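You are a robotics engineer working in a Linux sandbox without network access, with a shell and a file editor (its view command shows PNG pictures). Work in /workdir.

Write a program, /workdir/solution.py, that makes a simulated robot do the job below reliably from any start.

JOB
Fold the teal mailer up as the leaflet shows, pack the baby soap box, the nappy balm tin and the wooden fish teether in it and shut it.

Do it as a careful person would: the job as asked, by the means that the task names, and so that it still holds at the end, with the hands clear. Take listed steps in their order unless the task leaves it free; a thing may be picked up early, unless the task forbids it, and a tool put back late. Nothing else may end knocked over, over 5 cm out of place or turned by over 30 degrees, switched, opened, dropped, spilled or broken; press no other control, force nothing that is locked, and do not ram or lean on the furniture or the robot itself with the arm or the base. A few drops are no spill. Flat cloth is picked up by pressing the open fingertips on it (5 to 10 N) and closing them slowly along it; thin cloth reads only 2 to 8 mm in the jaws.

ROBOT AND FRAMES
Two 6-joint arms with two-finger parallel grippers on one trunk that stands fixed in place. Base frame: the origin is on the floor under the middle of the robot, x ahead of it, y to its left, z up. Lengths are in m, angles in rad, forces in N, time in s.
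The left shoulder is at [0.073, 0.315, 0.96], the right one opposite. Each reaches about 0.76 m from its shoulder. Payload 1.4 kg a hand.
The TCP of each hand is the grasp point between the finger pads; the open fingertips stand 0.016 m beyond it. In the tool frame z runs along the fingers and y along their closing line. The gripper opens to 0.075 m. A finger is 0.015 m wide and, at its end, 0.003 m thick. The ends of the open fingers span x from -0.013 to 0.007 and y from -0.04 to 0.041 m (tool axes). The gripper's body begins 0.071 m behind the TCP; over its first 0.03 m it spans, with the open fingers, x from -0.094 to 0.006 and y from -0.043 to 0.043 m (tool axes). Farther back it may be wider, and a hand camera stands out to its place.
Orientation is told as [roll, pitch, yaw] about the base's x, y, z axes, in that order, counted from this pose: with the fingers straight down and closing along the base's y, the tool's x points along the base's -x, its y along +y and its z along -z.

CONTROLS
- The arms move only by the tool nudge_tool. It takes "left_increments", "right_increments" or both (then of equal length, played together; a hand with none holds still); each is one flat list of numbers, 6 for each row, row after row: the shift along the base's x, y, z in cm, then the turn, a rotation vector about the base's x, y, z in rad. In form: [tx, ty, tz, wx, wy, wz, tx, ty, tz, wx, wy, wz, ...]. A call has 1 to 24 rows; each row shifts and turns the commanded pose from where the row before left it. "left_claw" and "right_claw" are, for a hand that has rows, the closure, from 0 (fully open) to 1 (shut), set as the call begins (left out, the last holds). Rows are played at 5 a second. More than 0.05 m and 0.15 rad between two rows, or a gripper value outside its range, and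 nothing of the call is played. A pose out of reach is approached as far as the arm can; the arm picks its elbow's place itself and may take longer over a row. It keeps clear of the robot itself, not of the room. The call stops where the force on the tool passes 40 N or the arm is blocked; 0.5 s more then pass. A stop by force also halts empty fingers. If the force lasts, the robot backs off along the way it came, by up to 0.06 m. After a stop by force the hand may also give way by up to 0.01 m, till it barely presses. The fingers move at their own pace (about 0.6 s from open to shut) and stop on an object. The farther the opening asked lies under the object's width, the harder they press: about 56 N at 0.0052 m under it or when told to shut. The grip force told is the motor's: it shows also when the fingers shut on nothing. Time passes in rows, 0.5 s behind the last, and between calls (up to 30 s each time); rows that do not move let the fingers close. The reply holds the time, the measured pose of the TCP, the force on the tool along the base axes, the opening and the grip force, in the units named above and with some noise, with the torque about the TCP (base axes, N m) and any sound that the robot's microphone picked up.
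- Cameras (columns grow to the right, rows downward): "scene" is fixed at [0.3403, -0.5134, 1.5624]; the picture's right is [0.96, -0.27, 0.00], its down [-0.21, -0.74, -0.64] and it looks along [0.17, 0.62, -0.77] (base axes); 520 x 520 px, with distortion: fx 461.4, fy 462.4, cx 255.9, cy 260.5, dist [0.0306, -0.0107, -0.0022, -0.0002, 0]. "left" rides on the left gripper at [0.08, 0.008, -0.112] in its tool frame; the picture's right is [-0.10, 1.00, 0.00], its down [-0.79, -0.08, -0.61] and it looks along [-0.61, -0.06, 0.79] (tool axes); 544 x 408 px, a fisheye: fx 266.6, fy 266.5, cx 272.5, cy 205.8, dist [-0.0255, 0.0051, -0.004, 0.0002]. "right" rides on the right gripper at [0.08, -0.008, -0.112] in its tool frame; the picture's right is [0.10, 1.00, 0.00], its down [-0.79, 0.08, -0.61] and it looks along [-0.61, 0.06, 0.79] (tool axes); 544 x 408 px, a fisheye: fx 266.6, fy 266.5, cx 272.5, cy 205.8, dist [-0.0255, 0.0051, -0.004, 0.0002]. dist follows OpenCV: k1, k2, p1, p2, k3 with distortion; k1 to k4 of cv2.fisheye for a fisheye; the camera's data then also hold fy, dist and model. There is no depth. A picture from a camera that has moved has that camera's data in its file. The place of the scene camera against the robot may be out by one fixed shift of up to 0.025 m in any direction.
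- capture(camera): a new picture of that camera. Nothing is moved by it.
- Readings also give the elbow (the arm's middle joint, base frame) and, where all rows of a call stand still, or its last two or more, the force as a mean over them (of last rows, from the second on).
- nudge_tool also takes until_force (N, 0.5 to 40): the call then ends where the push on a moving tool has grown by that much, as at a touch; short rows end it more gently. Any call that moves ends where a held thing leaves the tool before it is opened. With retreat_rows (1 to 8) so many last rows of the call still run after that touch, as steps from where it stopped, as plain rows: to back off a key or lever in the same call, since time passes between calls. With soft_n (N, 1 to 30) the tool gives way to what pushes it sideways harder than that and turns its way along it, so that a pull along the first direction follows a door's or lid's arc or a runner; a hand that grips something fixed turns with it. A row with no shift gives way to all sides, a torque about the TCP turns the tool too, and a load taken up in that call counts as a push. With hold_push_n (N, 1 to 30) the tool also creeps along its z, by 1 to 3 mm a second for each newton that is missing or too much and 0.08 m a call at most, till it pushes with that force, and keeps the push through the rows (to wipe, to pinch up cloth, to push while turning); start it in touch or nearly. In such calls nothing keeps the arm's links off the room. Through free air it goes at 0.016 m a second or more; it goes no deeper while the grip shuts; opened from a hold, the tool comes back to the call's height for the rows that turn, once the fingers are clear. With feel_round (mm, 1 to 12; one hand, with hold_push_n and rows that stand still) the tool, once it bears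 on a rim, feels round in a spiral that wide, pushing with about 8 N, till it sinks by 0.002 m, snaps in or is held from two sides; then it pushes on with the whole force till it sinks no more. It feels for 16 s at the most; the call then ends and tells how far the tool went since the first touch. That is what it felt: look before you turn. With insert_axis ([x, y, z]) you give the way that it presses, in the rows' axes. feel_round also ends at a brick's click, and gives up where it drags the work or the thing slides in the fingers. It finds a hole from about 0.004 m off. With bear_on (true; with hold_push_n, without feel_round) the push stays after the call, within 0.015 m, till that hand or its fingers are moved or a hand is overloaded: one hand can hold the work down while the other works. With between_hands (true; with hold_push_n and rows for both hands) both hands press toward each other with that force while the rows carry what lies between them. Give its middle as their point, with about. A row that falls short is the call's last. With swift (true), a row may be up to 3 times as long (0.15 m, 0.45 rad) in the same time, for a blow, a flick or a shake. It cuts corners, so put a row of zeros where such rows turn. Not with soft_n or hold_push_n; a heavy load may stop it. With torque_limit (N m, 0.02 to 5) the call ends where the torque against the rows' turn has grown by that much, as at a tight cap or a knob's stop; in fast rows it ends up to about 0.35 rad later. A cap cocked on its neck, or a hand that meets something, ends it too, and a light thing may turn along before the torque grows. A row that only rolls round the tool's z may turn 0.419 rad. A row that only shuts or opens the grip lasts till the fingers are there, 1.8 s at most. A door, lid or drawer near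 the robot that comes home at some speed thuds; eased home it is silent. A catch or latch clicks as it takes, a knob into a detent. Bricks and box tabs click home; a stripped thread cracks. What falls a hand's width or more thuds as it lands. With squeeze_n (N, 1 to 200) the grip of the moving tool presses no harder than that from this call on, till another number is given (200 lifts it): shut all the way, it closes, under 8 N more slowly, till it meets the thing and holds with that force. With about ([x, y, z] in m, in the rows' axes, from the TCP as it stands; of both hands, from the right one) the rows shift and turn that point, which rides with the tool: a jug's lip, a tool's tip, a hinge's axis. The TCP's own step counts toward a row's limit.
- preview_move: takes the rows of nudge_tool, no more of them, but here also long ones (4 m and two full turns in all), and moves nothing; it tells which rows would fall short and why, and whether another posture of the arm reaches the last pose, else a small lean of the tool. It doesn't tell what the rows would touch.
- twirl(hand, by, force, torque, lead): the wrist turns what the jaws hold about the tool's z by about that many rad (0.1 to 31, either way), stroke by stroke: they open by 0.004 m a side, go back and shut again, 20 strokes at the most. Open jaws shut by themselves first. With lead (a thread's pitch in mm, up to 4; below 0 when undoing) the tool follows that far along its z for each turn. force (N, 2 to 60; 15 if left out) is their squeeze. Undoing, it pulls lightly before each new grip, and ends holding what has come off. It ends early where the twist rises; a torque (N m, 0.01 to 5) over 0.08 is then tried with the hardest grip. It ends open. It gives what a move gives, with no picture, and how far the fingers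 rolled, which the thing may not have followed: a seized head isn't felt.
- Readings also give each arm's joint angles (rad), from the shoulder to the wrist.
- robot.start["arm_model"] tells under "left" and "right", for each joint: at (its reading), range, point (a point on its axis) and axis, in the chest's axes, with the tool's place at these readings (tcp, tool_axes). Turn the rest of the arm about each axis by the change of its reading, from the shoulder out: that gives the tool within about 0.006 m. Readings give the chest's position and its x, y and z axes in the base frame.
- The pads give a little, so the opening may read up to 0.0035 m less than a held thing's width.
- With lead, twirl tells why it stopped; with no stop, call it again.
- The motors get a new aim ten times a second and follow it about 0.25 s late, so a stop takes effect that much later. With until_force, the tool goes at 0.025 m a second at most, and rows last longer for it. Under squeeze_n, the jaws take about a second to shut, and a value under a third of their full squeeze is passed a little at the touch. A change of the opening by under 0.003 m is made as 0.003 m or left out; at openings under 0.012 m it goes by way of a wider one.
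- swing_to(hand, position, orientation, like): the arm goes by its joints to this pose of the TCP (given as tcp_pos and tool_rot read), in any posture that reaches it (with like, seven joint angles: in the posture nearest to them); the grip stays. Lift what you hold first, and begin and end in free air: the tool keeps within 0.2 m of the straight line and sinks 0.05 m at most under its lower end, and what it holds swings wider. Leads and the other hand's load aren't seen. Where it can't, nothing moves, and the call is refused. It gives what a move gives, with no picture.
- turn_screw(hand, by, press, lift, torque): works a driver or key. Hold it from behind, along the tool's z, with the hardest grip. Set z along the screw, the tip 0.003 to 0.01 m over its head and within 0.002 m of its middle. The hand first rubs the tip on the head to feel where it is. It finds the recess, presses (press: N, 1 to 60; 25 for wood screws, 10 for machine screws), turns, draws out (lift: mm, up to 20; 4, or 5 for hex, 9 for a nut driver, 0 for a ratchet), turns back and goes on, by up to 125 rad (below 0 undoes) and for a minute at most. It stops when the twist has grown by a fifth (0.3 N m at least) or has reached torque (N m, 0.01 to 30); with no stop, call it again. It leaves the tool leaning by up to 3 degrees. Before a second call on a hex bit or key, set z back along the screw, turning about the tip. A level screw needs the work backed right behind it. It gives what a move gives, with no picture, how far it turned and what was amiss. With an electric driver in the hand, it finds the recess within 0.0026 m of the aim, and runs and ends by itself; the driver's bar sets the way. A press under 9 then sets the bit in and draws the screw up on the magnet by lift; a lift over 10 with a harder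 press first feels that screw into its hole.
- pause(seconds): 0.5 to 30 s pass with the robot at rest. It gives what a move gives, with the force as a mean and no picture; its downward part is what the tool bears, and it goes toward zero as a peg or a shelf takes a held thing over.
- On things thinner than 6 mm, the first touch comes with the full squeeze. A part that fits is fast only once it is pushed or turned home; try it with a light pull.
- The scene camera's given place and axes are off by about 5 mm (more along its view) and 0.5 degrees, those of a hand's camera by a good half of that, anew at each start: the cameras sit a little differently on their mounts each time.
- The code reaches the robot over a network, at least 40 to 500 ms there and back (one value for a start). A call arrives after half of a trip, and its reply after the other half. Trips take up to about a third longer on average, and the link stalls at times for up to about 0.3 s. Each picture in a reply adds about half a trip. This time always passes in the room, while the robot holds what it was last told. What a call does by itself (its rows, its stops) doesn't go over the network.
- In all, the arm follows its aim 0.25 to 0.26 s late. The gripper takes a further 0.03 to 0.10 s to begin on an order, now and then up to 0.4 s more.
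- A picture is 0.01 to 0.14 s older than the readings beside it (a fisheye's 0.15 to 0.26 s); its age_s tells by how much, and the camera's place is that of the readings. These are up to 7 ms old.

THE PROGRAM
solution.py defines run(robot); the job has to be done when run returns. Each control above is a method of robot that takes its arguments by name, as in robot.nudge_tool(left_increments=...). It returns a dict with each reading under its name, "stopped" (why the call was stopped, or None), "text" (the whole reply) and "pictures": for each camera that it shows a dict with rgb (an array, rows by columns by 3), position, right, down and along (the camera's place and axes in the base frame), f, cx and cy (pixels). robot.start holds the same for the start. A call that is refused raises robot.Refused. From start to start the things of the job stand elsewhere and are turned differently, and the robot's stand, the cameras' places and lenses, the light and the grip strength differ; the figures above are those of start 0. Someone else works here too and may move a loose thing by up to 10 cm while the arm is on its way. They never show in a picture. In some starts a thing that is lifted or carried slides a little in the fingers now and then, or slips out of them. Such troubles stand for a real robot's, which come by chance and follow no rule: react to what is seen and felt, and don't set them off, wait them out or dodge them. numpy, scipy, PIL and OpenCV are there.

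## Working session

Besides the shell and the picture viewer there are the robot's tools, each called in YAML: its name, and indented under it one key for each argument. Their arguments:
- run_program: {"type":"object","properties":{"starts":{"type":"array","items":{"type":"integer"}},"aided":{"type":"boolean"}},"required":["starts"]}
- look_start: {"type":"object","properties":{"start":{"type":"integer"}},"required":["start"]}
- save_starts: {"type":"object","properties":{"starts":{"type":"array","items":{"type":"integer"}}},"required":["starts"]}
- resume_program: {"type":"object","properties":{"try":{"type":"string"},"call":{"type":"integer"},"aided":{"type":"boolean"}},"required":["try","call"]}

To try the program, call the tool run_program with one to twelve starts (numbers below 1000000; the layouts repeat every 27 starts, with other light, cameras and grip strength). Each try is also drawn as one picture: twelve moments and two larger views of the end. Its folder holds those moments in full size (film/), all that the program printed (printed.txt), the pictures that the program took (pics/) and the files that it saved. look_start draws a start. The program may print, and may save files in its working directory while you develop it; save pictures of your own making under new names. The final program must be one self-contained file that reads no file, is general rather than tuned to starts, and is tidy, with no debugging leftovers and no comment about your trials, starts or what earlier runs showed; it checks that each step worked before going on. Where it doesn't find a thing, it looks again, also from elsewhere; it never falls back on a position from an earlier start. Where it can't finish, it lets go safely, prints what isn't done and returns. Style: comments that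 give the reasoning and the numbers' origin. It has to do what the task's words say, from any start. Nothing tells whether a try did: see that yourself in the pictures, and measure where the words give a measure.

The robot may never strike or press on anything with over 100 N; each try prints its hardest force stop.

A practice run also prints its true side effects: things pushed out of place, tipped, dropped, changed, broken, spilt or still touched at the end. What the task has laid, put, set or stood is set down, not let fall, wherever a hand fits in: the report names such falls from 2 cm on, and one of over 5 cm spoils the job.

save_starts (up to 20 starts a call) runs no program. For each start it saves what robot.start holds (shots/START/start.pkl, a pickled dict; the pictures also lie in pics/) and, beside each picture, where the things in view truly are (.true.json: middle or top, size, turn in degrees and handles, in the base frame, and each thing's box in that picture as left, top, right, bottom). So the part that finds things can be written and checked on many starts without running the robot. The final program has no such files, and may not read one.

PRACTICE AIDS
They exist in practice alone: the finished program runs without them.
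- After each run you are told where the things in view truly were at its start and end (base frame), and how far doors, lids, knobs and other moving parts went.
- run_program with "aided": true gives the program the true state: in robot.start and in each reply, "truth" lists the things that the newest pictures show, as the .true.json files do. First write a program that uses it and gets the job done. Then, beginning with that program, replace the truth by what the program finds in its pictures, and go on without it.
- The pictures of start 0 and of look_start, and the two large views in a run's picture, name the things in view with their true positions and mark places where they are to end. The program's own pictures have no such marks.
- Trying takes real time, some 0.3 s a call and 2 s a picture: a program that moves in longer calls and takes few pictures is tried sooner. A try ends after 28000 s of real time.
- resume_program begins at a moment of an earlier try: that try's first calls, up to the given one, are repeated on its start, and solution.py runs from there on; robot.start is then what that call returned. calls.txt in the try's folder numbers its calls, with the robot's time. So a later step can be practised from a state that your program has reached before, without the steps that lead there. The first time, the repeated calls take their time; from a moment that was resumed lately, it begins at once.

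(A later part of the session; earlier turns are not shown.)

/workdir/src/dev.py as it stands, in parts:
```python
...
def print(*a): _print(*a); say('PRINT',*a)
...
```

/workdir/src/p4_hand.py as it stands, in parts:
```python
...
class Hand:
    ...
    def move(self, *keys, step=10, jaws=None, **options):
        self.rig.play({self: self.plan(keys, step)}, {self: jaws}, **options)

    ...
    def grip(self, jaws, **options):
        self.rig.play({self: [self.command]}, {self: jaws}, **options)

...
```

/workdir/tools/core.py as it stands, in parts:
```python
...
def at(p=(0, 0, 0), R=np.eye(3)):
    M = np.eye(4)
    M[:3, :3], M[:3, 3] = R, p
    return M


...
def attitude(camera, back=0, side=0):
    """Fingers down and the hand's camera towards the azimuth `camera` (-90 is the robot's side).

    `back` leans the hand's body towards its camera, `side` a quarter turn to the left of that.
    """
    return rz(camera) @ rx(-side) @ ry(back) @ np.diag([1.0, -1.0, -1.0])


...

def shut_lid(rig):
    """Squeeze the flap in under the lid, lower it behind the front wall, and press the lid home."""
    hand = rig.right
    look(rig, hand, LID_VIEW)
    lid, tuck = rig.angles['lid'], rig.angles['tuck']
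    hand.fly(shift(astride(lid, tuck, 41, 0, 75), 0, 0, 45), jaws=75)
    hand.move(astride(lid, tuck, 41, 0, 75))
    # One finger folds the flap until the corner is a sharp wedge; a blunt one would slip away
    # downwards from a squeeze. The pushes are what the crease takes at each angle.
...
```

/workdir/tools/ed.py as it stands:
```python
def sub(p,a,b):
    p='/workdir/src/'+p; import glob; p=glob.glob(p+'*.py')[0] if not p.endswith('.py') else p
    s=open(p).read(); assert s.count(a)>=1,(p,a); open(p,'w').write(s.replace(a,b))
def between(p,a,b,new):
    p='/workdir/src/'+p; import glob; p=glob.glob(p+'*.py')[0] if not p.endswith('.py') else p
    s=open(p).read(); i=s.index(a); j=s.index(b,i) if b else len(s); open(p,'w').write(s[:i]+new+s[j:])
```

run_program:
  starts: [19,3,1,10,22,15]
  aided: true

```text
start 19: the program ran to its end; ended at 1018 s after 724 calls; force stops 0; side effects: none; picture: runs/108_start19/film.png
truly, at the start (base frame, m): teal mailer middle [0.481, 0.026, 0.741], turned -105.0 degrees; baby soap box middle [0.497, 0.361, 0.749], turned 148.0 degrees; teal mailer inside top [0.485, 0.025, 0.743], turned -105.0 degrees; nappy balm tin middle [0.611, 0.461, 0.749], turned -26.0 degrees; wooden fish teether middle [0.422, -0.323, 0.749], turned -154.0 degrees; teal mailer right front ear middle [0.371, -0.073, 0.741], turned to -0.0 degrees (shut 90.0, open 0.0); teal mailer right outer wall middle [0.448, -0.102, 0.741], turned to -0.0 degrees (shut 90.0, open 0.0); teal mailer right wall top middle [0.44, -0.133, 0.741], turned to 0.0 degrees (shut 90.0, open 0.0); teal mailer right inner wall middle [0.431, -0.164, 0.741], turned to 0.0 degrees (shut 90.0, open 0.0); teal mailer front wall middle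 [0.401, 0.047, 0.741], turned to 0.0 degrees (shut 90.0, open 0.0); teal mailer right back ear middle [0.529, -0.114, 0.741], turned to 0.0 degrees (shut 90.0, open 0.0); teal mailer left front ear middle [0.434, 0.166, 0.741], turned to -0.0 degrees (shut 90.0, open 0.0); teal mailer back wall middle [0.562, 0.005, 0.741], turned to -0.0 degrees (shut 90.0, open 0.0); teal mailer right lid wing middle [0.612, -0.125, 0.741], turned to 0.0 degrees (shut 90.0, open 0.0); teal mailer left wall top middle [0.523, 0.186, 0.741], turned to 0.0 degrees (shut 90.0, open 0.0); teal mailer left inner wall middle [0.531, 0.216, 0.741], turned to 0.0 degrees (shut 90.0, open 0.0)
truly, at the end (base frame, m): teal mailer middle [0.429, 0.003, 0.741], turned -80.0 degrees; baby soap box middle [0.422, 0.066, 0.752], turned -174.0 degrees; teal mailer inside top [0.433, 0.004, 0.743], turned -80.0 degrees; nappy balm tin middle [0.432, 0.002, 0.752], turned -32.0 degrees; wooden fish teether middle [0.439, -0.056, 0.752], turned -167.0 degrees; teal mailer left wall top middle [0.411, 0.102, 0.799], turned to 93.6 degrees (shut 90.0, open 0.0); teal mailer right wall top middle [0.447, -0.095, 0.799], turned to 92.6 degrees (shut 90.0, open 0.0); teal mailer left outer wall middle [0.411, 0.105, 0.771], turned to 89.6 degrees (shut 90.0, open 0.0); teal mailer right outer wall middle [0.448, -0.098, 0.771], turned to 89.5 degrees (shut 90.0, open 0.0); teal mailer left inner wall middle [0.412, 0.099, 0.771], turned to 86.7 degrees (shut 90.0, open 0.0); teal mailer left lid wing middle [0.413, 0.095, 0.776], turned to 87.8 degrees (shut 90.0, open 0.0); teal mailer right lid wing middle [0.447, -0.087, 0.776], turned to 88.9 degrees (shut 90.0, open 0.0); teal mailer right inner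 wall middle [0.447, -0.091, 0.771], turned to 86.7 degrees (shut 90.0, open 0.0); teal mailer front wall middle [0.376, -0.006, 0.77], turned to 89.1 degrees (shut 90.0, open 0.0); teal mailer tuck flap middle [0.379, -0.006, 0.769], turned to 88.4 degrees (shut 90.0, open 0.0); teal mailer lid middle [0.43, 0.004, 0.797], turned to 91.2 degrees (shut 90.0, open 0.0)
truly, parts that move: teal mailer right front ear turns from 90 (shut) to 0 (open) degrees: -0 at the start, -0 to 172 on the way, 89.5 at the end; teal mailer right outer wall turns from 90 (shut) to 0 (open) degrees: -0 at the start, -0 to 90.4 on the way, 89.5 at the end; teal mailer right wall top turns from 90 (shut) to 0 (open) degrees: 0 at the start, 0 to 99.5 on the way, 92.6 at the end; teal mailer right inner wall turns from 90 (shut) to 0 (open) degrees: 0 at the start, 0 to 110.4 on the way, 86.7 at the end; teal mailer front wall turns from 90 (shut) to 0 (open) degrees: 0 at the start, 0 to 116.9 on the way, 89.1 at the end; teal mailer right back ear turns from 90 (shut) to 0 (open) degrees: 0 at the start, -78.8 to 169.7 on the way, 89.5 at the end; teal mailer left front ear turns from 90 (shut) to 0 (open) degrees: -0 at the start, -0 to 161.9 on the way, 89.5 at the end; teal mailer back wall turns from 90 (shut) to 0 (open) degrees: -0 at the start, -0 to 161.5 on the way, 91.3 at the end
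lift_wing: the lid wing has not come up; trying again
roll_side: the right side wall has not locked; trying again
ok 724

start 3: the program ran to its end; ended at 654 s after 431 calls; force stops 0; side effects: gift mailer front is still touched; picture: runs/108_start3/film.png
truly, at the start (base frame, m): teal mailer middle [0.425, -0.005, 0.741], turned -33.0 degrees; baby soap box middle [0.639, 0.298, 0.749], turned 55.0 degrees; teal mailer inside top [0.427, -0.002, 0.743], turned -33.0 degrees; nappy balm tin middle [0.313, 0.283, 0.749], turned 126.0 degrees; wooden fish teether middle [0.446, -0.379, 0.749], turned -23.0 degrees; teal mailer left lid wing middle [0.421, 0.195, 0.741], turned to 0.0 degrees (shut 90.0, open 0.0); teal mailer left back ear middle [0.366, 0.131, 0.741], turned to 0.0 degrees (shut 90.0, open 0.0); teal mailer front wall middle [0.38, -0.074, 0.741], turned to 0.0 degrees (shut 90.0, open 0.0); teal mailer left inner wall middle [0.26, 0.103, 0.741], turned to 0.0 degrees (shut 90.0, open 0.0); teal mailer left wall top middle [0.287, 0.085, 0.741], turned to 0.0 degrees (shut 90.0, open 0.0); teal mailer left front ear middle [0.277, -0.005, 0.741], turned to -0.0 degrees (shut 90.0, open 0.0); teal mailer left outer wall middle [0.314, 0.068, 0.741], turned to -0.0 degrees (shut 90.0, open 0.0); teal mailer right front ear middle [0.484, -0.141, 0.741], turned to -0.0 degrees (shut 90.0, open 0.0); teal mailer lid middle [0.515, 0.133, 0.741], turned to -0.0 degrees (shut 90.0, open 0.0); teal mailer back wall middle [0.471, 0.065, 0.741], turned to -0.0 degrees (shut 90.0, open 0.0); teal mailer tuck flap middle [0.558, 0.198, 0.741], turned to -0.0 degrees (shut 90.0, open 0.0)
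truly, at the end (base frame, m): teal mailer middle [0.457, -0.002, 0.741], turned -87.0 degrees; baby soap box middle [0.423, 0.384, 0.749], turned 0.0 degrees; teal mailer inside top [0.461, -0.002, 0.743], turned -87.0 degrees; nappy balm tin middle [0.516, 0.323, 0.749], turned 67.0 degrees; wooden fish teether middle [0.446, -0.379, 0.749], turned -23.0 degrees; teal mailer front wall middle [0.403, -0.004, 0.77], turned to 88.8 degrees (shut 90.0, open 0.0); teal mailer right front ear middle [0.409, -0.128, 0.769], turned to 0.0 degrees (shut 90.0, open 0.0); teal mailer right outer wall middle [0.464, -0.134, 0.742], turned to 0.3 degrees (shut 90.0, open 0.0); teal mailer back wall middle [0.515, 0.001, 0.77], turned to 83.5 degrees (shut 90.0, open 0.0); teal mailer right wall top middle [0.465, -0.166, 0.742], turned to 0.4 degrees (shut 90.0, open 0.0); teal mailer right back ear middle [0.528, -0.121, 0.768], turned to -18.5 degrees (shut 90.0, open 0.0); teal mailer left inner wall middle [0.452, 0.11, 0.802], turned to 70.5 degrees (shut 90.0, open 0.0); teal mailer left wall top middle [0.451, 0.137, 0.79], turned to 40.1 degrees (shut 90.0, open 0.0); teal mailer left front ear middle [0.422, 0.098, 0.77], turned to 85.6 degrees (shut 90.0, open 0.0); teal mailer lid middle [0.547, 0.002, 0.843], turned to -27.3 degrees (shut 90.0, open 0.0); teal mailer right lid wing middle [0.549, -0.11, 0.846], turned to 12.8 degrees (shut 90.0, open 0.0)
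truly, parts that move: teal mailer left lid wing turns from 90 (shut) to 0 (open) degrees: 0 at the start, 0 to 1.8 on the way, 1 at the end; teal mailer left back ear turns from 90 (shut) to 0 (open) degrees: 0 at the start, -39.6 to 165.6 on the way, 85.2 at the end; teal mailer front wall turns from 90 (shut) to 0 (open) degrees: 0 at the start, 0 to 116.9 on the way, 88.8 at the end; teal mailer left inner wall turns from 90 (shut) to 0 (open) degrees: 0 at the start, 0 to 119.2 on the way, 70.5 at the end; teal mailer left wall top turns from 90 (shut) to 0 (open) degrees: 0 at the start, 0 to 80.6 on the way, 40.1 at the end; teal mailer left front ear turns from 90 (shut) to 0 (open) degrees: -0 at the start, -0 to 159.7 on the way, 85.6 at the end; teal mailer left outer wall turns from 90 (shut) to 0 (open) degrees: -0 at the start, -0 to 90.4 on the way, 51.8 at the end; teal mailer right front ear turns from 90 (shut) to 0 (open) degrees: -0 at the start, -0 to -0 on the way, 0 at the end
roll_side: the left side wall has not locked; trying again
roll_side: the left side wall has not locked; trying again
FAILED in roll_side_left 428 Failed('the left side wall has not locked')

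start 1: the program ran to its end; ended at 1270 s after 888 calls; force stops 0; side effects: gift mailer on the floor; picture: runs/108_start1/film.png
truly, at the start (base frame, m): teal mailer middle [0.41, -0.003, 0.741], turned -109.0 degrees; baby soap box middle [0.739, 0.185, 0.749], turned -154.0 degrees; teal mailer inside top [0.414, -0.004, 0.743], turned -109.0 degrees; nappy balm tin middle [0.506, 0.282, 0.749], turned 142.0 degrees; wooden fish teether middle [0.5, -0.291, 0.749], turned -83.0 degrees; teal mailer left front ear middle [0.374, 0.141, 0.741], turned to -0.0 degrees (shut 90.0, open 0.0); teal mailer left wall top middle [0.464, 0.153, 0.741], turned to 0.0 degrees (shut 90.0, open 0.0); teal mailer left inner wall middle [0.475, 0.183, 0.741], turned to 0.0 degrees (shut 90.0, open 0.0); teal mailer left outer wall middle [0.454, 0.123, 0.741], turned to -0.0 degrees (shut 90.0, open 0.0); teal mailer right front ear middle [0.292, -0.092, 0.741], turned to -0.0 degrees (shut 90.0, open 0.0); teal mailer front wall middle [0.332, 0.025, 0.741], turned to -0.0 degrees (shut 90.0, open 0.0); teal mailer right outer wall middle [0.366, -0.128, 0.741], turned to -0.0 degrees (shut 90.0, open 0.0); teal mailer right wall top middle [0.356, -0.158, 0.741], turned to 0.0 degrees (shut 90.0, open 0.0); teal mailer right inner wall middle [0.345, -0.188, 0.741], turned to 0.0 degrees (shut 90.0, open 0.0); teal mailer left back ear middle [0.528, 0.087, 0.741], turned to 0.0 degrees (shut 90.0, open 0.0); teal mailer right back ear middle [0.446, -0.146, 0.741], turned to 0.0 degrees (shut 90.0, open 0.0)
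truly, at the end (base frame, m): teal mailer middle [0.288, -0.008, 0.059], turned -75.0 degrees; baby soap box middle [0.335, 0.029, 0.014], turned 9.0 degrees; teal mailer inside top [0.289, -0.008, 0.055], turned -75.0 degrees; nappy balm tin middle [0.36, -0.016, 0.013], turned 85.0 degrees; wooden fish teether middle [0.368, -0.062, 0.013], turned -167.0 degrees
truly, parts that move: teal mailer left front ear turns from 90 (shut) to 0 (open) degrees: -0 at the start, -0 to 163.1 on the way, 89.5 at the end; teal mailer left wall top turns from 90 (shut) to 0 (open) degrees: 0 at the start, 0 to 95.3 on the way, 94.9 at the end; teal mailer left inner wall turns from 90 (shut) to 0 (open) degrees: 0 at the start, 0 to 106.7 on the way, 85.1 at the end; teal mailer left outer wall turns from 90 (shut) to 0 (open) degrees: -0 at the start, -0 to 90.5 on the way, 89.6 at the end; teal mailer right front ear turns from 90 (shut) to 0 (open) degrees: -0 at the start, -0 to 172 on the way, 89.5 at the end; teal mailer front wall turns from 90 (shut) to 0 (open) degrees: -0 at the start, -0 to 116.4 on the way, 90.2 at the end; teal mailer right outer wall turns from 90 (shut) to 0 (open) degrees: -0 at the start, -0 to 90.5 on the way, 89.5 at the end; teal mailer right wall top turns from 90 (shut) to 0 (open) degrees: 0 at the start, 0 to 99.5 on the way, 93.1 at the end
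park: the baby soap box could not be picked up; trying again
ok 888

start 10: the program ran to its end; ended at 684 s after 473 calls; force stops 0; side effects: gift mailer front is still touched; picture: runs/108_start10/film.png
truly, at the start (base frame, m): teal mailer middle [0.413, -0.011, 0.741], turned -132.0 degrees; baby soap box middle [0.349, 0.245, 0.749], turned 103.0 degrees; teal mailer inside top [0.416, -0.014, 0.743], turned -132.0 degrees; nappy balm tin middle [0.468, 0.4, 0.749], turned -142.0 degrees; wooden fish teether middle [0.498, -0.399, 0.749], turned -164.0 degrees; teal mailer right back ear middle [0.39, -0.157, 0.741], turned to 0.0 degrees (shut 90.0, open 0.0); teal mailer right outer wall middle [0.323, -0.109, 0.741], turned to -0.0 degrees (shut 90.0, open 0.0); teal mailer right wall top middle [0.302, -0.133, 0.741], turned to 0.0 degrees (shut 90.0, open 0.0); teal mailer right inner wall middle [0.28, -0.156, 0.741], turned to 0.0 degrees (shut 90.0, open 0.0); teal mailer right lid wing middle [0.458, -0.206, 0.741], turned to 0.0 degrees (shut 90.0, open 0.0); teal mailer back wall middle [0.474, -0.067, 0.741], turned to -0.0 degrees (shut 90.0, open 0.0); teal mailer right front ear middle [0.269, -0.047, 0.741], turned to -0.0 degrees (shut 90.0, open 0.0); teal mailer lid middle [0.534, -0.122, 0.741], turned to -0.0 degrees (shut 90.0, open 0.0); teal mailer front wall middle [0.352, 0.045, 0.741], turned to 0.0 degrees (shut 90.0, open 0.0); teal mailer left front ear middle [0.436, 0.135, 0.741], turned to -0.0 degrees (shut 90.0, open 0.0); teal mailer tuck flap middle [0.592, -0.174, 0.741], turned to -0.0 degrees (shut 90.0, open 0.0)
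truly, at the end (base frame, m): teal mailer middle [0.458, 0.004, 0.741], turned -86.0 degrees; baby soap box middle [0.575, 0.312, 0.749], turned 179.0 degrees; teal mailer inside top [0.462, 0.004, 0.743], turned -86.0 degrees; nappy balm tin middle [0.468, 0.4, 0.749], turned -142.0 degrees; wooden fish teether middle [0.498, -0.399, 0.749], turned -164.0 degrees; teal mailer front wall middle [0.403, 0.0, 0.77], turned to 88.5 degrees (shut 90.0, open 0.0); teal mailer right front ear middle [0.412, -0.123, 0.769], turned to -0.0 degrees (shut 90.0, open 0.0); teal mailer right outer wall middle [0.467, -0.129, 0.742], turned to 0.3 degrees (shut 90.0, open 0.0); teal mailer back wall middle [0.515, 0.008, 0.77], turned to 83.4 degrees (shut 90.0, open 0.0); teal mailer right wall top middle [0.469, -0.161, 0.742], turned to 0.2 degrees (shut 90.0, open 0.0); teal mailer right back ear middle [0.531, -0.114, 0.768], turned to -18.4 degrees (shut 90.0, open 0.0); teal mailer left inner wall middle [0.45, 0.116, 0.804], turned to 69.9 degrees (shut 90.0, open 0.0); teal mailer left wall top middle [0.448, 0.143, 0.791], turned to 38.5 degrees (shut 90.0, open 0.0); teal mailer left front ear middle [0.42, 0.103, 0.77], turned to 85.4 degrees (shut 90.0, open 0.0); teal mailer lid middle [0.546, 0.01, 0.844], turned to -24.9 degrees (shut 90.0, open 0.0); teal mailer right inner wall middle [0.471, -0.193, 0.742], turned to -0.0 degrees (shut 90.0, open 0.0)
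truly, parts that move: teal mailer right back ear turns from 90 (shut) to 0 (open) degrees: 0 at the start, -78.9 to 0.4 on the way, -18.4 at the end; teal mailer right outer wall turns from 90 (shut) to 0 (open) degrees: -0 at the start, -0 to 2.8 on the way, 0.3 at the end; teal mailer right wall top turns from 90 (shut) to 0 (open) degrees: 0 at the start, 0 to 0.2 on the way, 0.2 at the end; teal mailer right inner wall turns from 90 (shut) to 0 (open) degrees: 0 at the start, 0 to 0 on the way, -0 at the end; teal mailer right lid wing turns from 90 (shut) to 0 (open) degrees: 0 at the start, -14.7 to 93 on the way, 12.5 at the end; teal mailer back wall turns from 90 (shut) to 0 (open) degrees: -0 at the start, -0 to 161.5 on the way, 83.4 at the end; teal mailer right front ear turns from 90 (shut) to 0 (open) degrees: -0 at the start, -0 to -0 on the way, -0 at the end; teal mailer lid turns from 90 (shut) to 0 (open) degrees: -0 at the start, -55.3 to 3.7 on the way, -24.9 at the end
park: a move was stopped (stopped in row 7 (left hand): the held thing left the tool; the commanded pose is now the measured one); trying again
roll_side: the left side wall has not locked; trying again
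roll_side: the left side wall has not locked; trying again
FAILED in roll_side_left 470 Failed('the left side wall has not locked')

start 22: the program ran to its end; ended at 1324 s after 736 calls; force stops 0; side effects: none; picture: runs/108_start22/film.png
truly, at the start (base frame, m): teal mailer middle [0.54, 0.063, 0.741], turned 55.0 degrees; baby soap box middle [0.569, 0.444, 0.749], turned -104.0 degrees; teal mailer inside top [0.536, 0.065, 0.743], turned 55.0 degrees; nappy balm tin middle [0.513, 0.359, 0.749], turned -179.0 degrees; wooden fish teether middle [0.523, -0.408, 0.749], turned -141.0 degrees; teal mailer tuck flap middle [0.341, 0.201, 0.741], turned to -0.0 degrees (shut 90.0, open 0.0); teal mailer lid middle [0.405, 0.157, 0.741], turned to -0.0 degrees (shut 90.0, open 0.0); teal mailer right lid wing middle [0.469, 0.25, 0.741], turned to 0.0 degrees (shut 90.0, open 0.0); teal mailer left lid wing middle [0.34, 0.064, 0.741], turned to 0.0 degrees (shut 90.0, open 0.0); teal mailer back wall middle [0.471, 0.11, 0.741], turned to -0.0 degrees (shut 90.0, open 0.0); teal mailer left back ear middle [0.402, 0.008, 0.741], turned to 0.0 degrees (shut 90.0, open 0.0); teal mailer left inner wall middle [0.427, -0.098, 0.741], turned to 0.0 degrees (shut 90.0, open 0.0); teal mailer right back ear middle [0.543, 0.211, 0.741], turned to 0.0 degrees (shut 90.0, open 0.0); teal mailer left wall top middle [0.445, -0.072, 0.741], turned to 0.0 degrees (shut 90.0, open 0.0); teal mailer left outer wall middle [0.464, -0.046, 0.741], turned to -0.0 degrees (shut 90.0, open 0.0); teal mailer right outer wall middle [0.616, 0.171, 0.741], turned to -0.0 degrees (shut 90.0, open 0.0)
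truly, at the end (base frame, m): teal mailer middle [0.411, 0.007, 0.741], turned -81.0 degrees; baby soap box middle [0.407, 0.068, 0.752], turned -176.0 degrees; teal mailer inside top [0.415, 0.007, 0.743], turned -81.0 degrees; nappy balm tin middle [0.415, 0.006, 0.752], turned -173.0 degrees; wooden fish teether middle [0.425, -0.048, 0.752], turned -160.0 degrees; teal mailer left wall top middle [0.396, 0.106, 0.799], turned to 94.2 degrees (shut 90.0, open 0.0); teal mailer right wall top middle [0.427, -0.092, 0.799], turned to 92.3 degrees (shut 90.0, open 0.0); teal mailer left outer wall middle [0.396, 0.109, 0.771], turned to 89.6 degrees (shut 90.0, open 0.0); teal mailer left lid wing middle [0.398, 0.098, 0.776], turned to 88.5 degrees (shut 90.0, open 0.0); teal mailer left inner wall middle [0.397, 0.102, 0.771], turned to 85.5 degrees (shut 90.0, open 0.0); teal mailer right outer wall middle [0.427, -0.096, 0.771], turned to 89.5 degrees (shut 90.0, open 0.0); teal mailer right inner wall middle [0.426, -0.089, 0.771], turned to 87.0 degrees (shut 90.0, open 0.0); teal mailer right lid wing middle [0.426, -0.085, 0.776], turned to 88.9 degrees (shut 90.0, open 0.0); teal mailer lid middle [0.412, 0.007, 0.797], turned to 91.3 degrees (shut 90.0, open 0.0); teal mailer front wall middle [0.358, -0.002, 0.77], turned to 89.2 degrees (shut 90.0, open 0.0); teal mailer tuck flap middle [0.361, -0.001, 0.769], turned to 88.3 degrees (shut 90.0, open 0.0)
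truly, parts that move: teal mailer tuck flap turns from 90 (shut) to 0 (open) degrees: -0 at the start, -0 to 129.8 on the way, 88.3 at the end; teal mailer lid turns from 90 (shut) to 0 (open) degrees: -0 at the start, -55.9 to 91.3 on the way, 91.3 at the end; teal mailer right lid wing turns from 90 (shut) to 0 (open) degrees: 0 at the start, -14.5 to 164.1 on the way, 88.9 at the end; teal mailer left lid wing turns from 90 (shut) to 0 (open) degrees: 0 at the start, 0 to 164 on the way, 88.5 at the end; teal mailer back wall turns from 90 (shut) to 0 (open) degrees: -0 at the start, -0 to 161.7 on the way, 91.2 at the end; teal mailer left back ear turns from 90 (shut) to 0 (open) degrees: 0 at the start, -41 to 162.8 on the way, 90 at the end; teal mailer left inner wall turns from 90 (shut) to 0 (open) degrees: 0 at the start, 0 to 105.9 on the way, 85.5 at the end; teal mailer right back ear turns from 90 (shut) to 0 (open) degrees: 0 at the start, -78.8 to 172 on the way, 89.5 at the end
roll_side: the right side wall has not locked; trying again
ok 736

start 15: the program ran to its end; ended at 508 s after 384 calls; force stops 0; side effects: none; picture: runs/108_start15/film.png
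truly, at the start (base frame, m): teal mailer middle [0.398, 0.097, 0.741], turned -104.0 degrees; baby soap box middle [0.689, 0.457, 0.749], turned 110.0 degrees; teal mailer inside top [0.402, 0.096, 0.743], turned -104.0 degrees; nappy balm tin middle [0.53, 0.39, 0.749], turned -118.0 degrees; wooden fish teether middle [0.469, -0.148, 0.749], turned 128.0 degrees; teal mailer right front ear middle [0.29, -0.005, 0.741], turned to -0.0 degrees (shut 90.0, open 0.0); teal mailer right outer wall middle [0.367, -0.032, 0.741], turned to 0.0 degrees (shut 90.0, open 0.0); teal mailer right wall top middle [0.359, -0.064, 0.741], turned to 0.0 degrees (shut 90.0, open 0.0); teal mailer right inner wall middle [0.352, -0.095, 0.741], turned to 0.0 degrees (shut 90.0, open 0.0); teal mailer front wall middle [0.318, 0.116, 0.741], turned to -0.0 degrees (shut 90.0, open 0.0); teal mailer right back ear middle [0.448, -0.043, 0.741], turned to 0.0 degrees (shut 90.0, open 0.0); teal mailer back wall middle [0.479, 0.077, 0.741], turned to -0.0 degrees (shut 90.0, open 0.0); teal mailer right lid wing middle [0.532, -0.052, 0.741], turned to 0.0 degrees (shut 90.0, open 0.0); teal mailer left front ear middle [0.348, 0.236, 0.741], turned to -0.0 degrees (shut 90.0, open 0.0); teal mailer left outer wall middle [0.429, 0.225, 0.741], turned to -0.0 degrees (shut 90.0, open 0.0); teal mailer lid middle [0.558, 0.058, 0.741], turned to -0.0 degrees (shut 90.0, open 0.0)
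truly, at the end (base frame, m): teal mailer middle [0.398, 0.097, 0.741], turned -104.0 degrees; baby soap box middle [0.511, 0.413, 0.749], turned 113.0 degrees; teal mailer inside top [0.402, 0.096, 0.743], turned -104.0 degrees; nappy balm tin middle [0.474, 0.374, 0.749], turned -115.0 degrees; wooden fish teether middle [0.582, -0.304, 0.749], turned -180.0 degrees; teal mailer left inner wall middle [0.444, 0.288, 0.741], turned to 0.0 degrees (shut 90.0, open 0.0); teal mailer left front ear middle [0.348, 0.236, 0.741], turned to -0.0 degrees (shut 90.0, open 0.0); teal mailer left wall top middle [0.437, 0.257, 0.741], turned to 0.0 degrees (shut 90.0, open 0.0); teal mailer left outer wall middle [0.429, 0.225, 0.741], turned to -0.0 degrees (shut 90.0, open 0.0); teal mailer left back ear middle [0.506, 0.198, 0.741], turned to 0.0 degrees (shut 90.0, open 0.0); teal mailer front wall middle [0.318, 0.116, 0.741], turned to -0.0 degrees (shut 90.0, open 0.0); teal mailer right inner wall middle [0.352, -0.095, 0.741], turned to 0.0 degrees (shut 90.0, open 0.0); teal mailer right wall top middle [0.359, -0.064, 0.741], turned to 0.0 degrees (shut 90.0, open 0.0); teal mailer left lid wing middle [0.585, 0.168, 0.741], turned to 0.0 degrees (shut 90.0, open 0.0); teal mailer back wall middle [0.479, 0.077, 0.741], turned to -0.0 degrees (shut 90.0, open 0.0); teal mailer right outer wall middle [0.367, -0.032, 0.741], turned to 0.0 degrees (shut 90.0, open 0.0)
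truly, parts that move: teal mailer right front ear turns from 90 (shut) to 0 (open) degrees: -0 at the start, -0 to -0 on the way, -0 at the end; teal mailer right outer wall turns from 90 (shut) to 0 (open) degrees: 0 at the start, 0 to 0 on the way, 0 at the end; teal mailer right wall top turns from 90 (shut) to 0 (open) degrees: 0 at the start, 0 to 0 on the way, 0 at the end; teal mailer right inner wall turns from 90 (shut) to 0 (open) degrees: 0 at the start, 0 to 0 on the way, 0 at the end; teal mailer front wall turns from 90 (shut) to 0 (open) degrees: -0 at the start, -0 to -0 on the way, -0 at the end; teal mailer right back ear turns from 90 (shut) to 0 (open) degrees: 0 at the start, 0 to 0 on the way, 0 at the end; teal mailer back wall turns from 90 (shut) to 0 (open) degrees: -0 at the start, -0 to -0 on the way, -0 at the end; teal mailer right lid wing turns from 90 (shut) to 0 (open) degrees: 0 at the start, 0 to 0 on the way, 0 at the end
park: a move was stopped (stopped in row 7 (right hand): the held thing left the tool; the commanded pose is now the measured one); trying again
park: the baby soap box is not to be seen; trying again
park: the baby soap box is not to be seen; trying again
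slide_blank: the baby soap box is not to be seen; trying again
slide_blank: the baby soap box is not to be seen; trying again
FAILED in slide_blank 381 Failed('the baby soap box is not to be seen')
```

```bash
cd /workdir; cat > s.sh <<'E'
#!/bin/bash
# s.sh run: one line a roll attempt
for d in runs/$1_*; do echo "--- $d"; grep "roll_side:\|raise_side:\|gather_side\|click\|touch [a-z]* .\(9\|10\)[0-9]\.[0-9]* *-\?[0-9.]* *[56]\|PRINT roll\|==== roll" $d/log.txt | python3 -c "
import sys,re
out=''
for l in sys.stdin:
    m=re.search(r'(\w+):(\d+) . \[ *(\S+) +(\S+) +(\S+)\] lag \[.*? (\S+)\] F \[.*?(\S+)\] op (\S+)',l)
    if m: out+=' %s,%s/%s%s'%(m[3],m[5],round(float(m[8])),'F'+m[7] if abs(int(m[7]))>5 else '') if int(m[5])<70 and int(m[3])<110 else ''
    elif 'click' in l: out+=' CLICK'
    elif 'touch' in l: out+=' T'+l.split(']')[0].split()[-1]
    elif 'PRINT' in l: out+=' FAIL\n'
    else: out+='\n'+l.split()[1][10]+':'
print(out.strip())
"; done
E
chmod +x s.sh; ./s.sh 108
```

```text
--- runs/108_start1
T5.4
l: 50,41/3F6 51,38/3F24 81,69/22 87,66/68 87,48/68 83,37/48 90,22/33 96,18/26 99,18/15 98,18/15F10 99,17/15F10 100,15/15F8 102,8/9F7 102,7/9F23 102,7/26 CLICK T63.1
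r: 47,45/3F10 43,38/3F21 82,67/22 82,66/68 84,46/68 83,35/48 91,25/32F6 94,17/26 99,17/15 100,11/15 CLICK 102,11/9 101,10/26 T62.5
--- runs/108_start10
T5.4
l: 54,39/3F6 55,35/3F24 82,68/22 86,67/68 86,49/68 85,36/48 90,24/34 95,19/26 99,19/14 100,16/14 102,16/9F6 101,18/9F12 103,17/9F14 104,17/9F20 104,17/26 T66. 89,63/0F24 FAIL
 77,54/75 80,46/58 86,36/48 92,23/32 96,19/26 100,18/14 101,14/14 103,14/9 102,16/9F11 103,16/9F15 104,15/9F22 104,15/26 T66.4 87,63/0F25 FAIL
 78,54/75 81,46/58 88,34/48 92,23/32 96,18/26 101,18/15 101,15/14 103,14/8 103,14/9F10 103,13/9F15 104,12/9F19 105,11/26 T65.7 91,63/0F26
--- runs/108_start15

--- runs/108_start19
l: 52,40/3 55,36/3F26 82,68/22 85,65/68 85,47/68 83,36/48 90,24/34 95,20/24F6 98,20/16F6 98,20/16F14 98,19/16F13 99,19/16F12 99,14/14F11 CLICK 102,8/10F14 102,7/26 T63.8
r: 50,48/3F9 45,41/3F18 82,67/22 82,66/68 85,47/68 85,36/48 91,22/34 94,23/24F10 97,23/17F9 97,25/17F22 98,21/17F16 99,19/17F8 98,20/17F18 100,17/18F19 99,17/26 T63.8 97,63/0F29 FAIL
 76,53/75 79,46/58 84,35/48 90,22/34 93,17/26 95,18/15 95,17/15F10 95,17/15F11 95,15/15F8 99,8/9F6 99,8/9F20 CLICK 98,7/26 T63.5
--- runs/108_start22
T4.4
l: 53,38/2 53,34/2F24 82,68/22 86,66/68 87,48/68 84,37/48 91,24/34 95,18/24 99,18/16 99,19/16F13 99,19/16F12 99,19/16F12 100,17/15F16 103,7/9 104,6/26 CLICK T64.5
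r: 51,47/3F10 47,39/3F19 82,68/22 84,66/68 86,47/68 84,37/48 91,25/34 94,22/25F8 97,24/17F12 98,24/17F21 98,22/17F19 99,21/17F10 98,21/17F17 99,19/17F19 98,19/26 T63.6 97,63/0F27 FAIL
 76,53/75 80,45/58 84,34/48 89,23/35 93,18/26 96,18/16 96,18/16F13 96,18/16F12 95,19/16F10 95,18/14F17 95,16/14F19 97,17/26 CLICK T63.2
--- runs/108_start3
T5.4 T5.
l: 50,39/3 51,36/3F26 82,69/22 84,67/68 85,48/68 85,37/48 91,25/34 95,19/26 99,17/15 100,13/15F6 102,11/9 102,12/9F16 103,12/9F21 103,12/9F27 100,11/26 T66.7 79,61/0F25 FAIL
 77,53/75 80,45/58 86,35/48 92,23/34 96,17/24 100,17/15 100,13/15 102,14/8 102,13/9F11 102,12/9F17 102,8/9F18 100,8/26 T66.8 80,61/0F23 FAIL
 76,51/75 81,44/58 86,34/48 91,23/34 95,18/25 98,20/16F6 100,16/16F10 102,15/9F7 103,12/9F6 101,14/8F22 102,13/8F24 100,13/26 T67.2 80,61/0F22
```

```bash
cd /workdir; python3 - <<'E'
import sys; sys.path.insert(0,'tools')
from ed import *
between('p6',"    # As they open, the inboard",'def gather_side','''    # As they open, the inboard finger pulls the wall upright and the outboard one gets past it.
    hand.move(over_side(50, 66, 68), jaws=68, step=2)
    hand.move(over_side(52, 47, 68), step=6)


def over_side(u, z, jaws, side=0):
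    """The fingers astride the side wall, with the inboard fingertip at u and z."""
    R = attitude(-90, 18, side)
    return at((u, -10, z) + R[:, 1] * np.sign(R[0, 1]) * jaws / 2, R)


''')
between('p6',"    for u, z, jaws, push in","    hand.grip(0, squeeze_n=7)",'''    # Only a push close to the narrow top strip folds it far enough to press the tabs down later.
    for key in ((64, 55, 48, 12), (80, 62, 31, 22)):
        hand.move(over_side(*key), jaws=key[2], step=4)
    hand.move((over_side(80, 50, 31, 10), (0, 0, -7)), (over_side(79, 37, 31), (0, 0, -6)),
              (over_side(75, 14, 31), (0, 0, -2)), step=4)
    # The tabs ride up on the floor, and would jam under a grip above 25 mm or one that bears down.
    hand.move(over_side(82, 17, 23), jaws=23, step=3)
    hand.move(over_side(90, 20, 15), jaws=15, step=3)
    # Fingers that slide down under a light grip drag them into the slots, which they might skip.
    hand.move((over_side(90.5, 17, 15), (0, 0, -4)), step=2)
''')
E
sed -n '/==== fold_wing_right/,$p' runs/108_start1/log.txt | grep "look\|====\|shut_lid\|!" | sed 's/  */ /g; s/lag //; s/shut_lid//' | cut -c1-170 | tail -32
```

```text
#797 look fold_wing left 262/308 err (2 2 0.6) moved (4 1 0.7) back 89/91 lid -9/-13 tuck 20/20 wr 83/84 wl 1/1 | off: 
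#806 look fold_wing left 269/311 err (3 2 0.2) moved (1 2 0.1) back 89/91 lid -7/-10 tuck 18/17 wr 82/84 wl 83/82 | off: 
==== fold_tuck at call 808, t=1147, real 820
#822 look fold_tuck right 261/308 err (-2 3 -0.6) moved (-5 1 -0.8) back 89/91 lid -11/-13 tuck 67/65 wr 84/84 wl 86/82 | off: 
==== lower_lid at call 824, t=1172, real 844
====  at call 835, t=1193, real 860
#838 look  right 226/259 err (-2 3 0.2) moved (-3 -76 -40.2) back 90/91 lid 7/5 tuck 66/64 wr 82/84 wl 86/82 | off: 
 #841 :1723 r [ 27 44 223] [-2 -2 -1] F [-3 0 1] op 74.8 wr=84 lid=5 wl=82 tuck=64 box(2 -3 -0.2)
 #843 :1724 r [ 25 43 180] [ 0 0 -3] F [1 0 1] op 74.8 wr=84 lid=5 wl=82 tuck=64 box(2 -3 -0.2)
 #845 :1729 r [ 24 -10 114] [ 1 -6 -2] F [-1 3 2] op 70.0 wr=84 lid=22 wl=82 tuck=65 box(2 -3 -0.2)
 #847 :1729 r [ 24 -3 108] [ 1 -8 -2] F [-1 1 3] op 62.2 wr=84 lid=20 wl=82 tuck=65 box(2 -4 -0.6)
 ! 848 stopped in row 2 (right hand): the held thing left the tool; the commanded pose is now the measured one
 #850 :1729 r [ 25 3 103] [ 0 -9 -1] F [2 1 2] op 53.0 wr=84 lid=18 wl=82 tuck=65 box(2 -5 -1.4)
 #852 :1729 r [ 26 6 103] [ -1 -10 -2] F [-1 5 0] op 45.6 wr=84 lid=18 wl=82 tuck=71 box(3 -8 -2.7)
 #854 :1730 r [ 26 4 101] [-1 -7 -2] F [-2 5 0] op 45.2 wr=84 lid=21 wl=82 tuck=72 box(3 -8 -2.7)
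 #856 :1731 r [25 2 99] [ 0 -7 -2] F [-1 5 1] op 45.2 wr=84 lid=24 wl=82 tuck=72 box(3 -8 -2.7)
#858 look  right 110/140 err (-2 0 0.2) moved (1 -8 -2.3) back 94/91 lid 20/24 tuck 73/71 wr 80/84 wl 85/82 | off: 
 #861 :1734 r [26 6 96] [ -1 -21 -22] F [1 6 4] op 44.9 wr=87 lid=41 wl=87 tuck=74 box(4 -6 -3.6)
 #863 :1736 r [24 -7 87] [ 1 -13 -13] F [-1 1 5] op 44.9 wr=87 lid=39 wl=87 tuck=70 box(4 -6 -3.6)
 #865 :1736 r [24 -6 92] [ 1 -20 -16] F [0 1 8] op 45.9 wr=85 lid=34 wl=86 tuck=67 box(4 -6 -3.6)
 #867 :1737 r [23 -8 94] [ 2 -31 -13] F [-1 3 9] op 53.4 wr=84 lid=30 wl=83 tuck=67 box(4 -6 -3.8)
 #869 :1738 r [23 -5 94] [ 2 -41 -10] F [ 4 3 18] op 61.9 wr=84 lid=23 wl=82 tuck=72 box(4 -6 -3.8)
 #871 :1739 r [21 -2 82] [ 4 -51 -19] F [ 5 6 32] op 61.9 wr=84 lid=24 wl=82 tuck=84 box(4 -7 -3.5)
 #873 :1740 r [24 -2 80] [ 1 -51 -16] F [ 8 3 34] op 61.9 wr=84 lid=25 wl=82 tuck=84 box(4 -7 -3.5)
 #875 :1741 r [ 37 -34 121] [-12 -19 9] F [ 1 5 -6] op 60.9 wr=84 lid=3 wl=82 tuck=70 box(13 -41 -20.5) tilt 5
 ! 876 stopped in row 4 (right hand): the held thing left the tool; the commanded pose is now the measured one
 #878 :1742 l [113 -12 123] [-1 -3 -1] F [-2 -2 -1] op 0.0 wr=84 lid=5 wl=82 tuck=57 box(-4 -63 -15.5)
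 ! 880 heard: thud, thud, thud
#881 look  right 4/135 err (-144 -41 -50.3) moved (-5 -167 8.2) lid 89/5? | off: wl 90/82 tuck 90/51 tilt 93
 #884 :1746 l [ 86 169 129] [-1 -3 1] F [ 0 0 -2] op 0.0 wr=84? lid=5? wl=82? tuck=51? box(61 137 50.3) tilt 93
 #886 :1746 l [260 13 200] [-1 -4 0] F [ 0 0 -2] op 0.0 wr=84? lid=5? wl=82? tuck=51? box(61 137 50.3) tilt 93
 #888 :1746 r [281 389 199] [ 0 -1 1] F [ 1 -2 -1] op 58.8 wr=84? lid=5? wl=82? tuck=51? box(61 137 50.3) tilt 93
```

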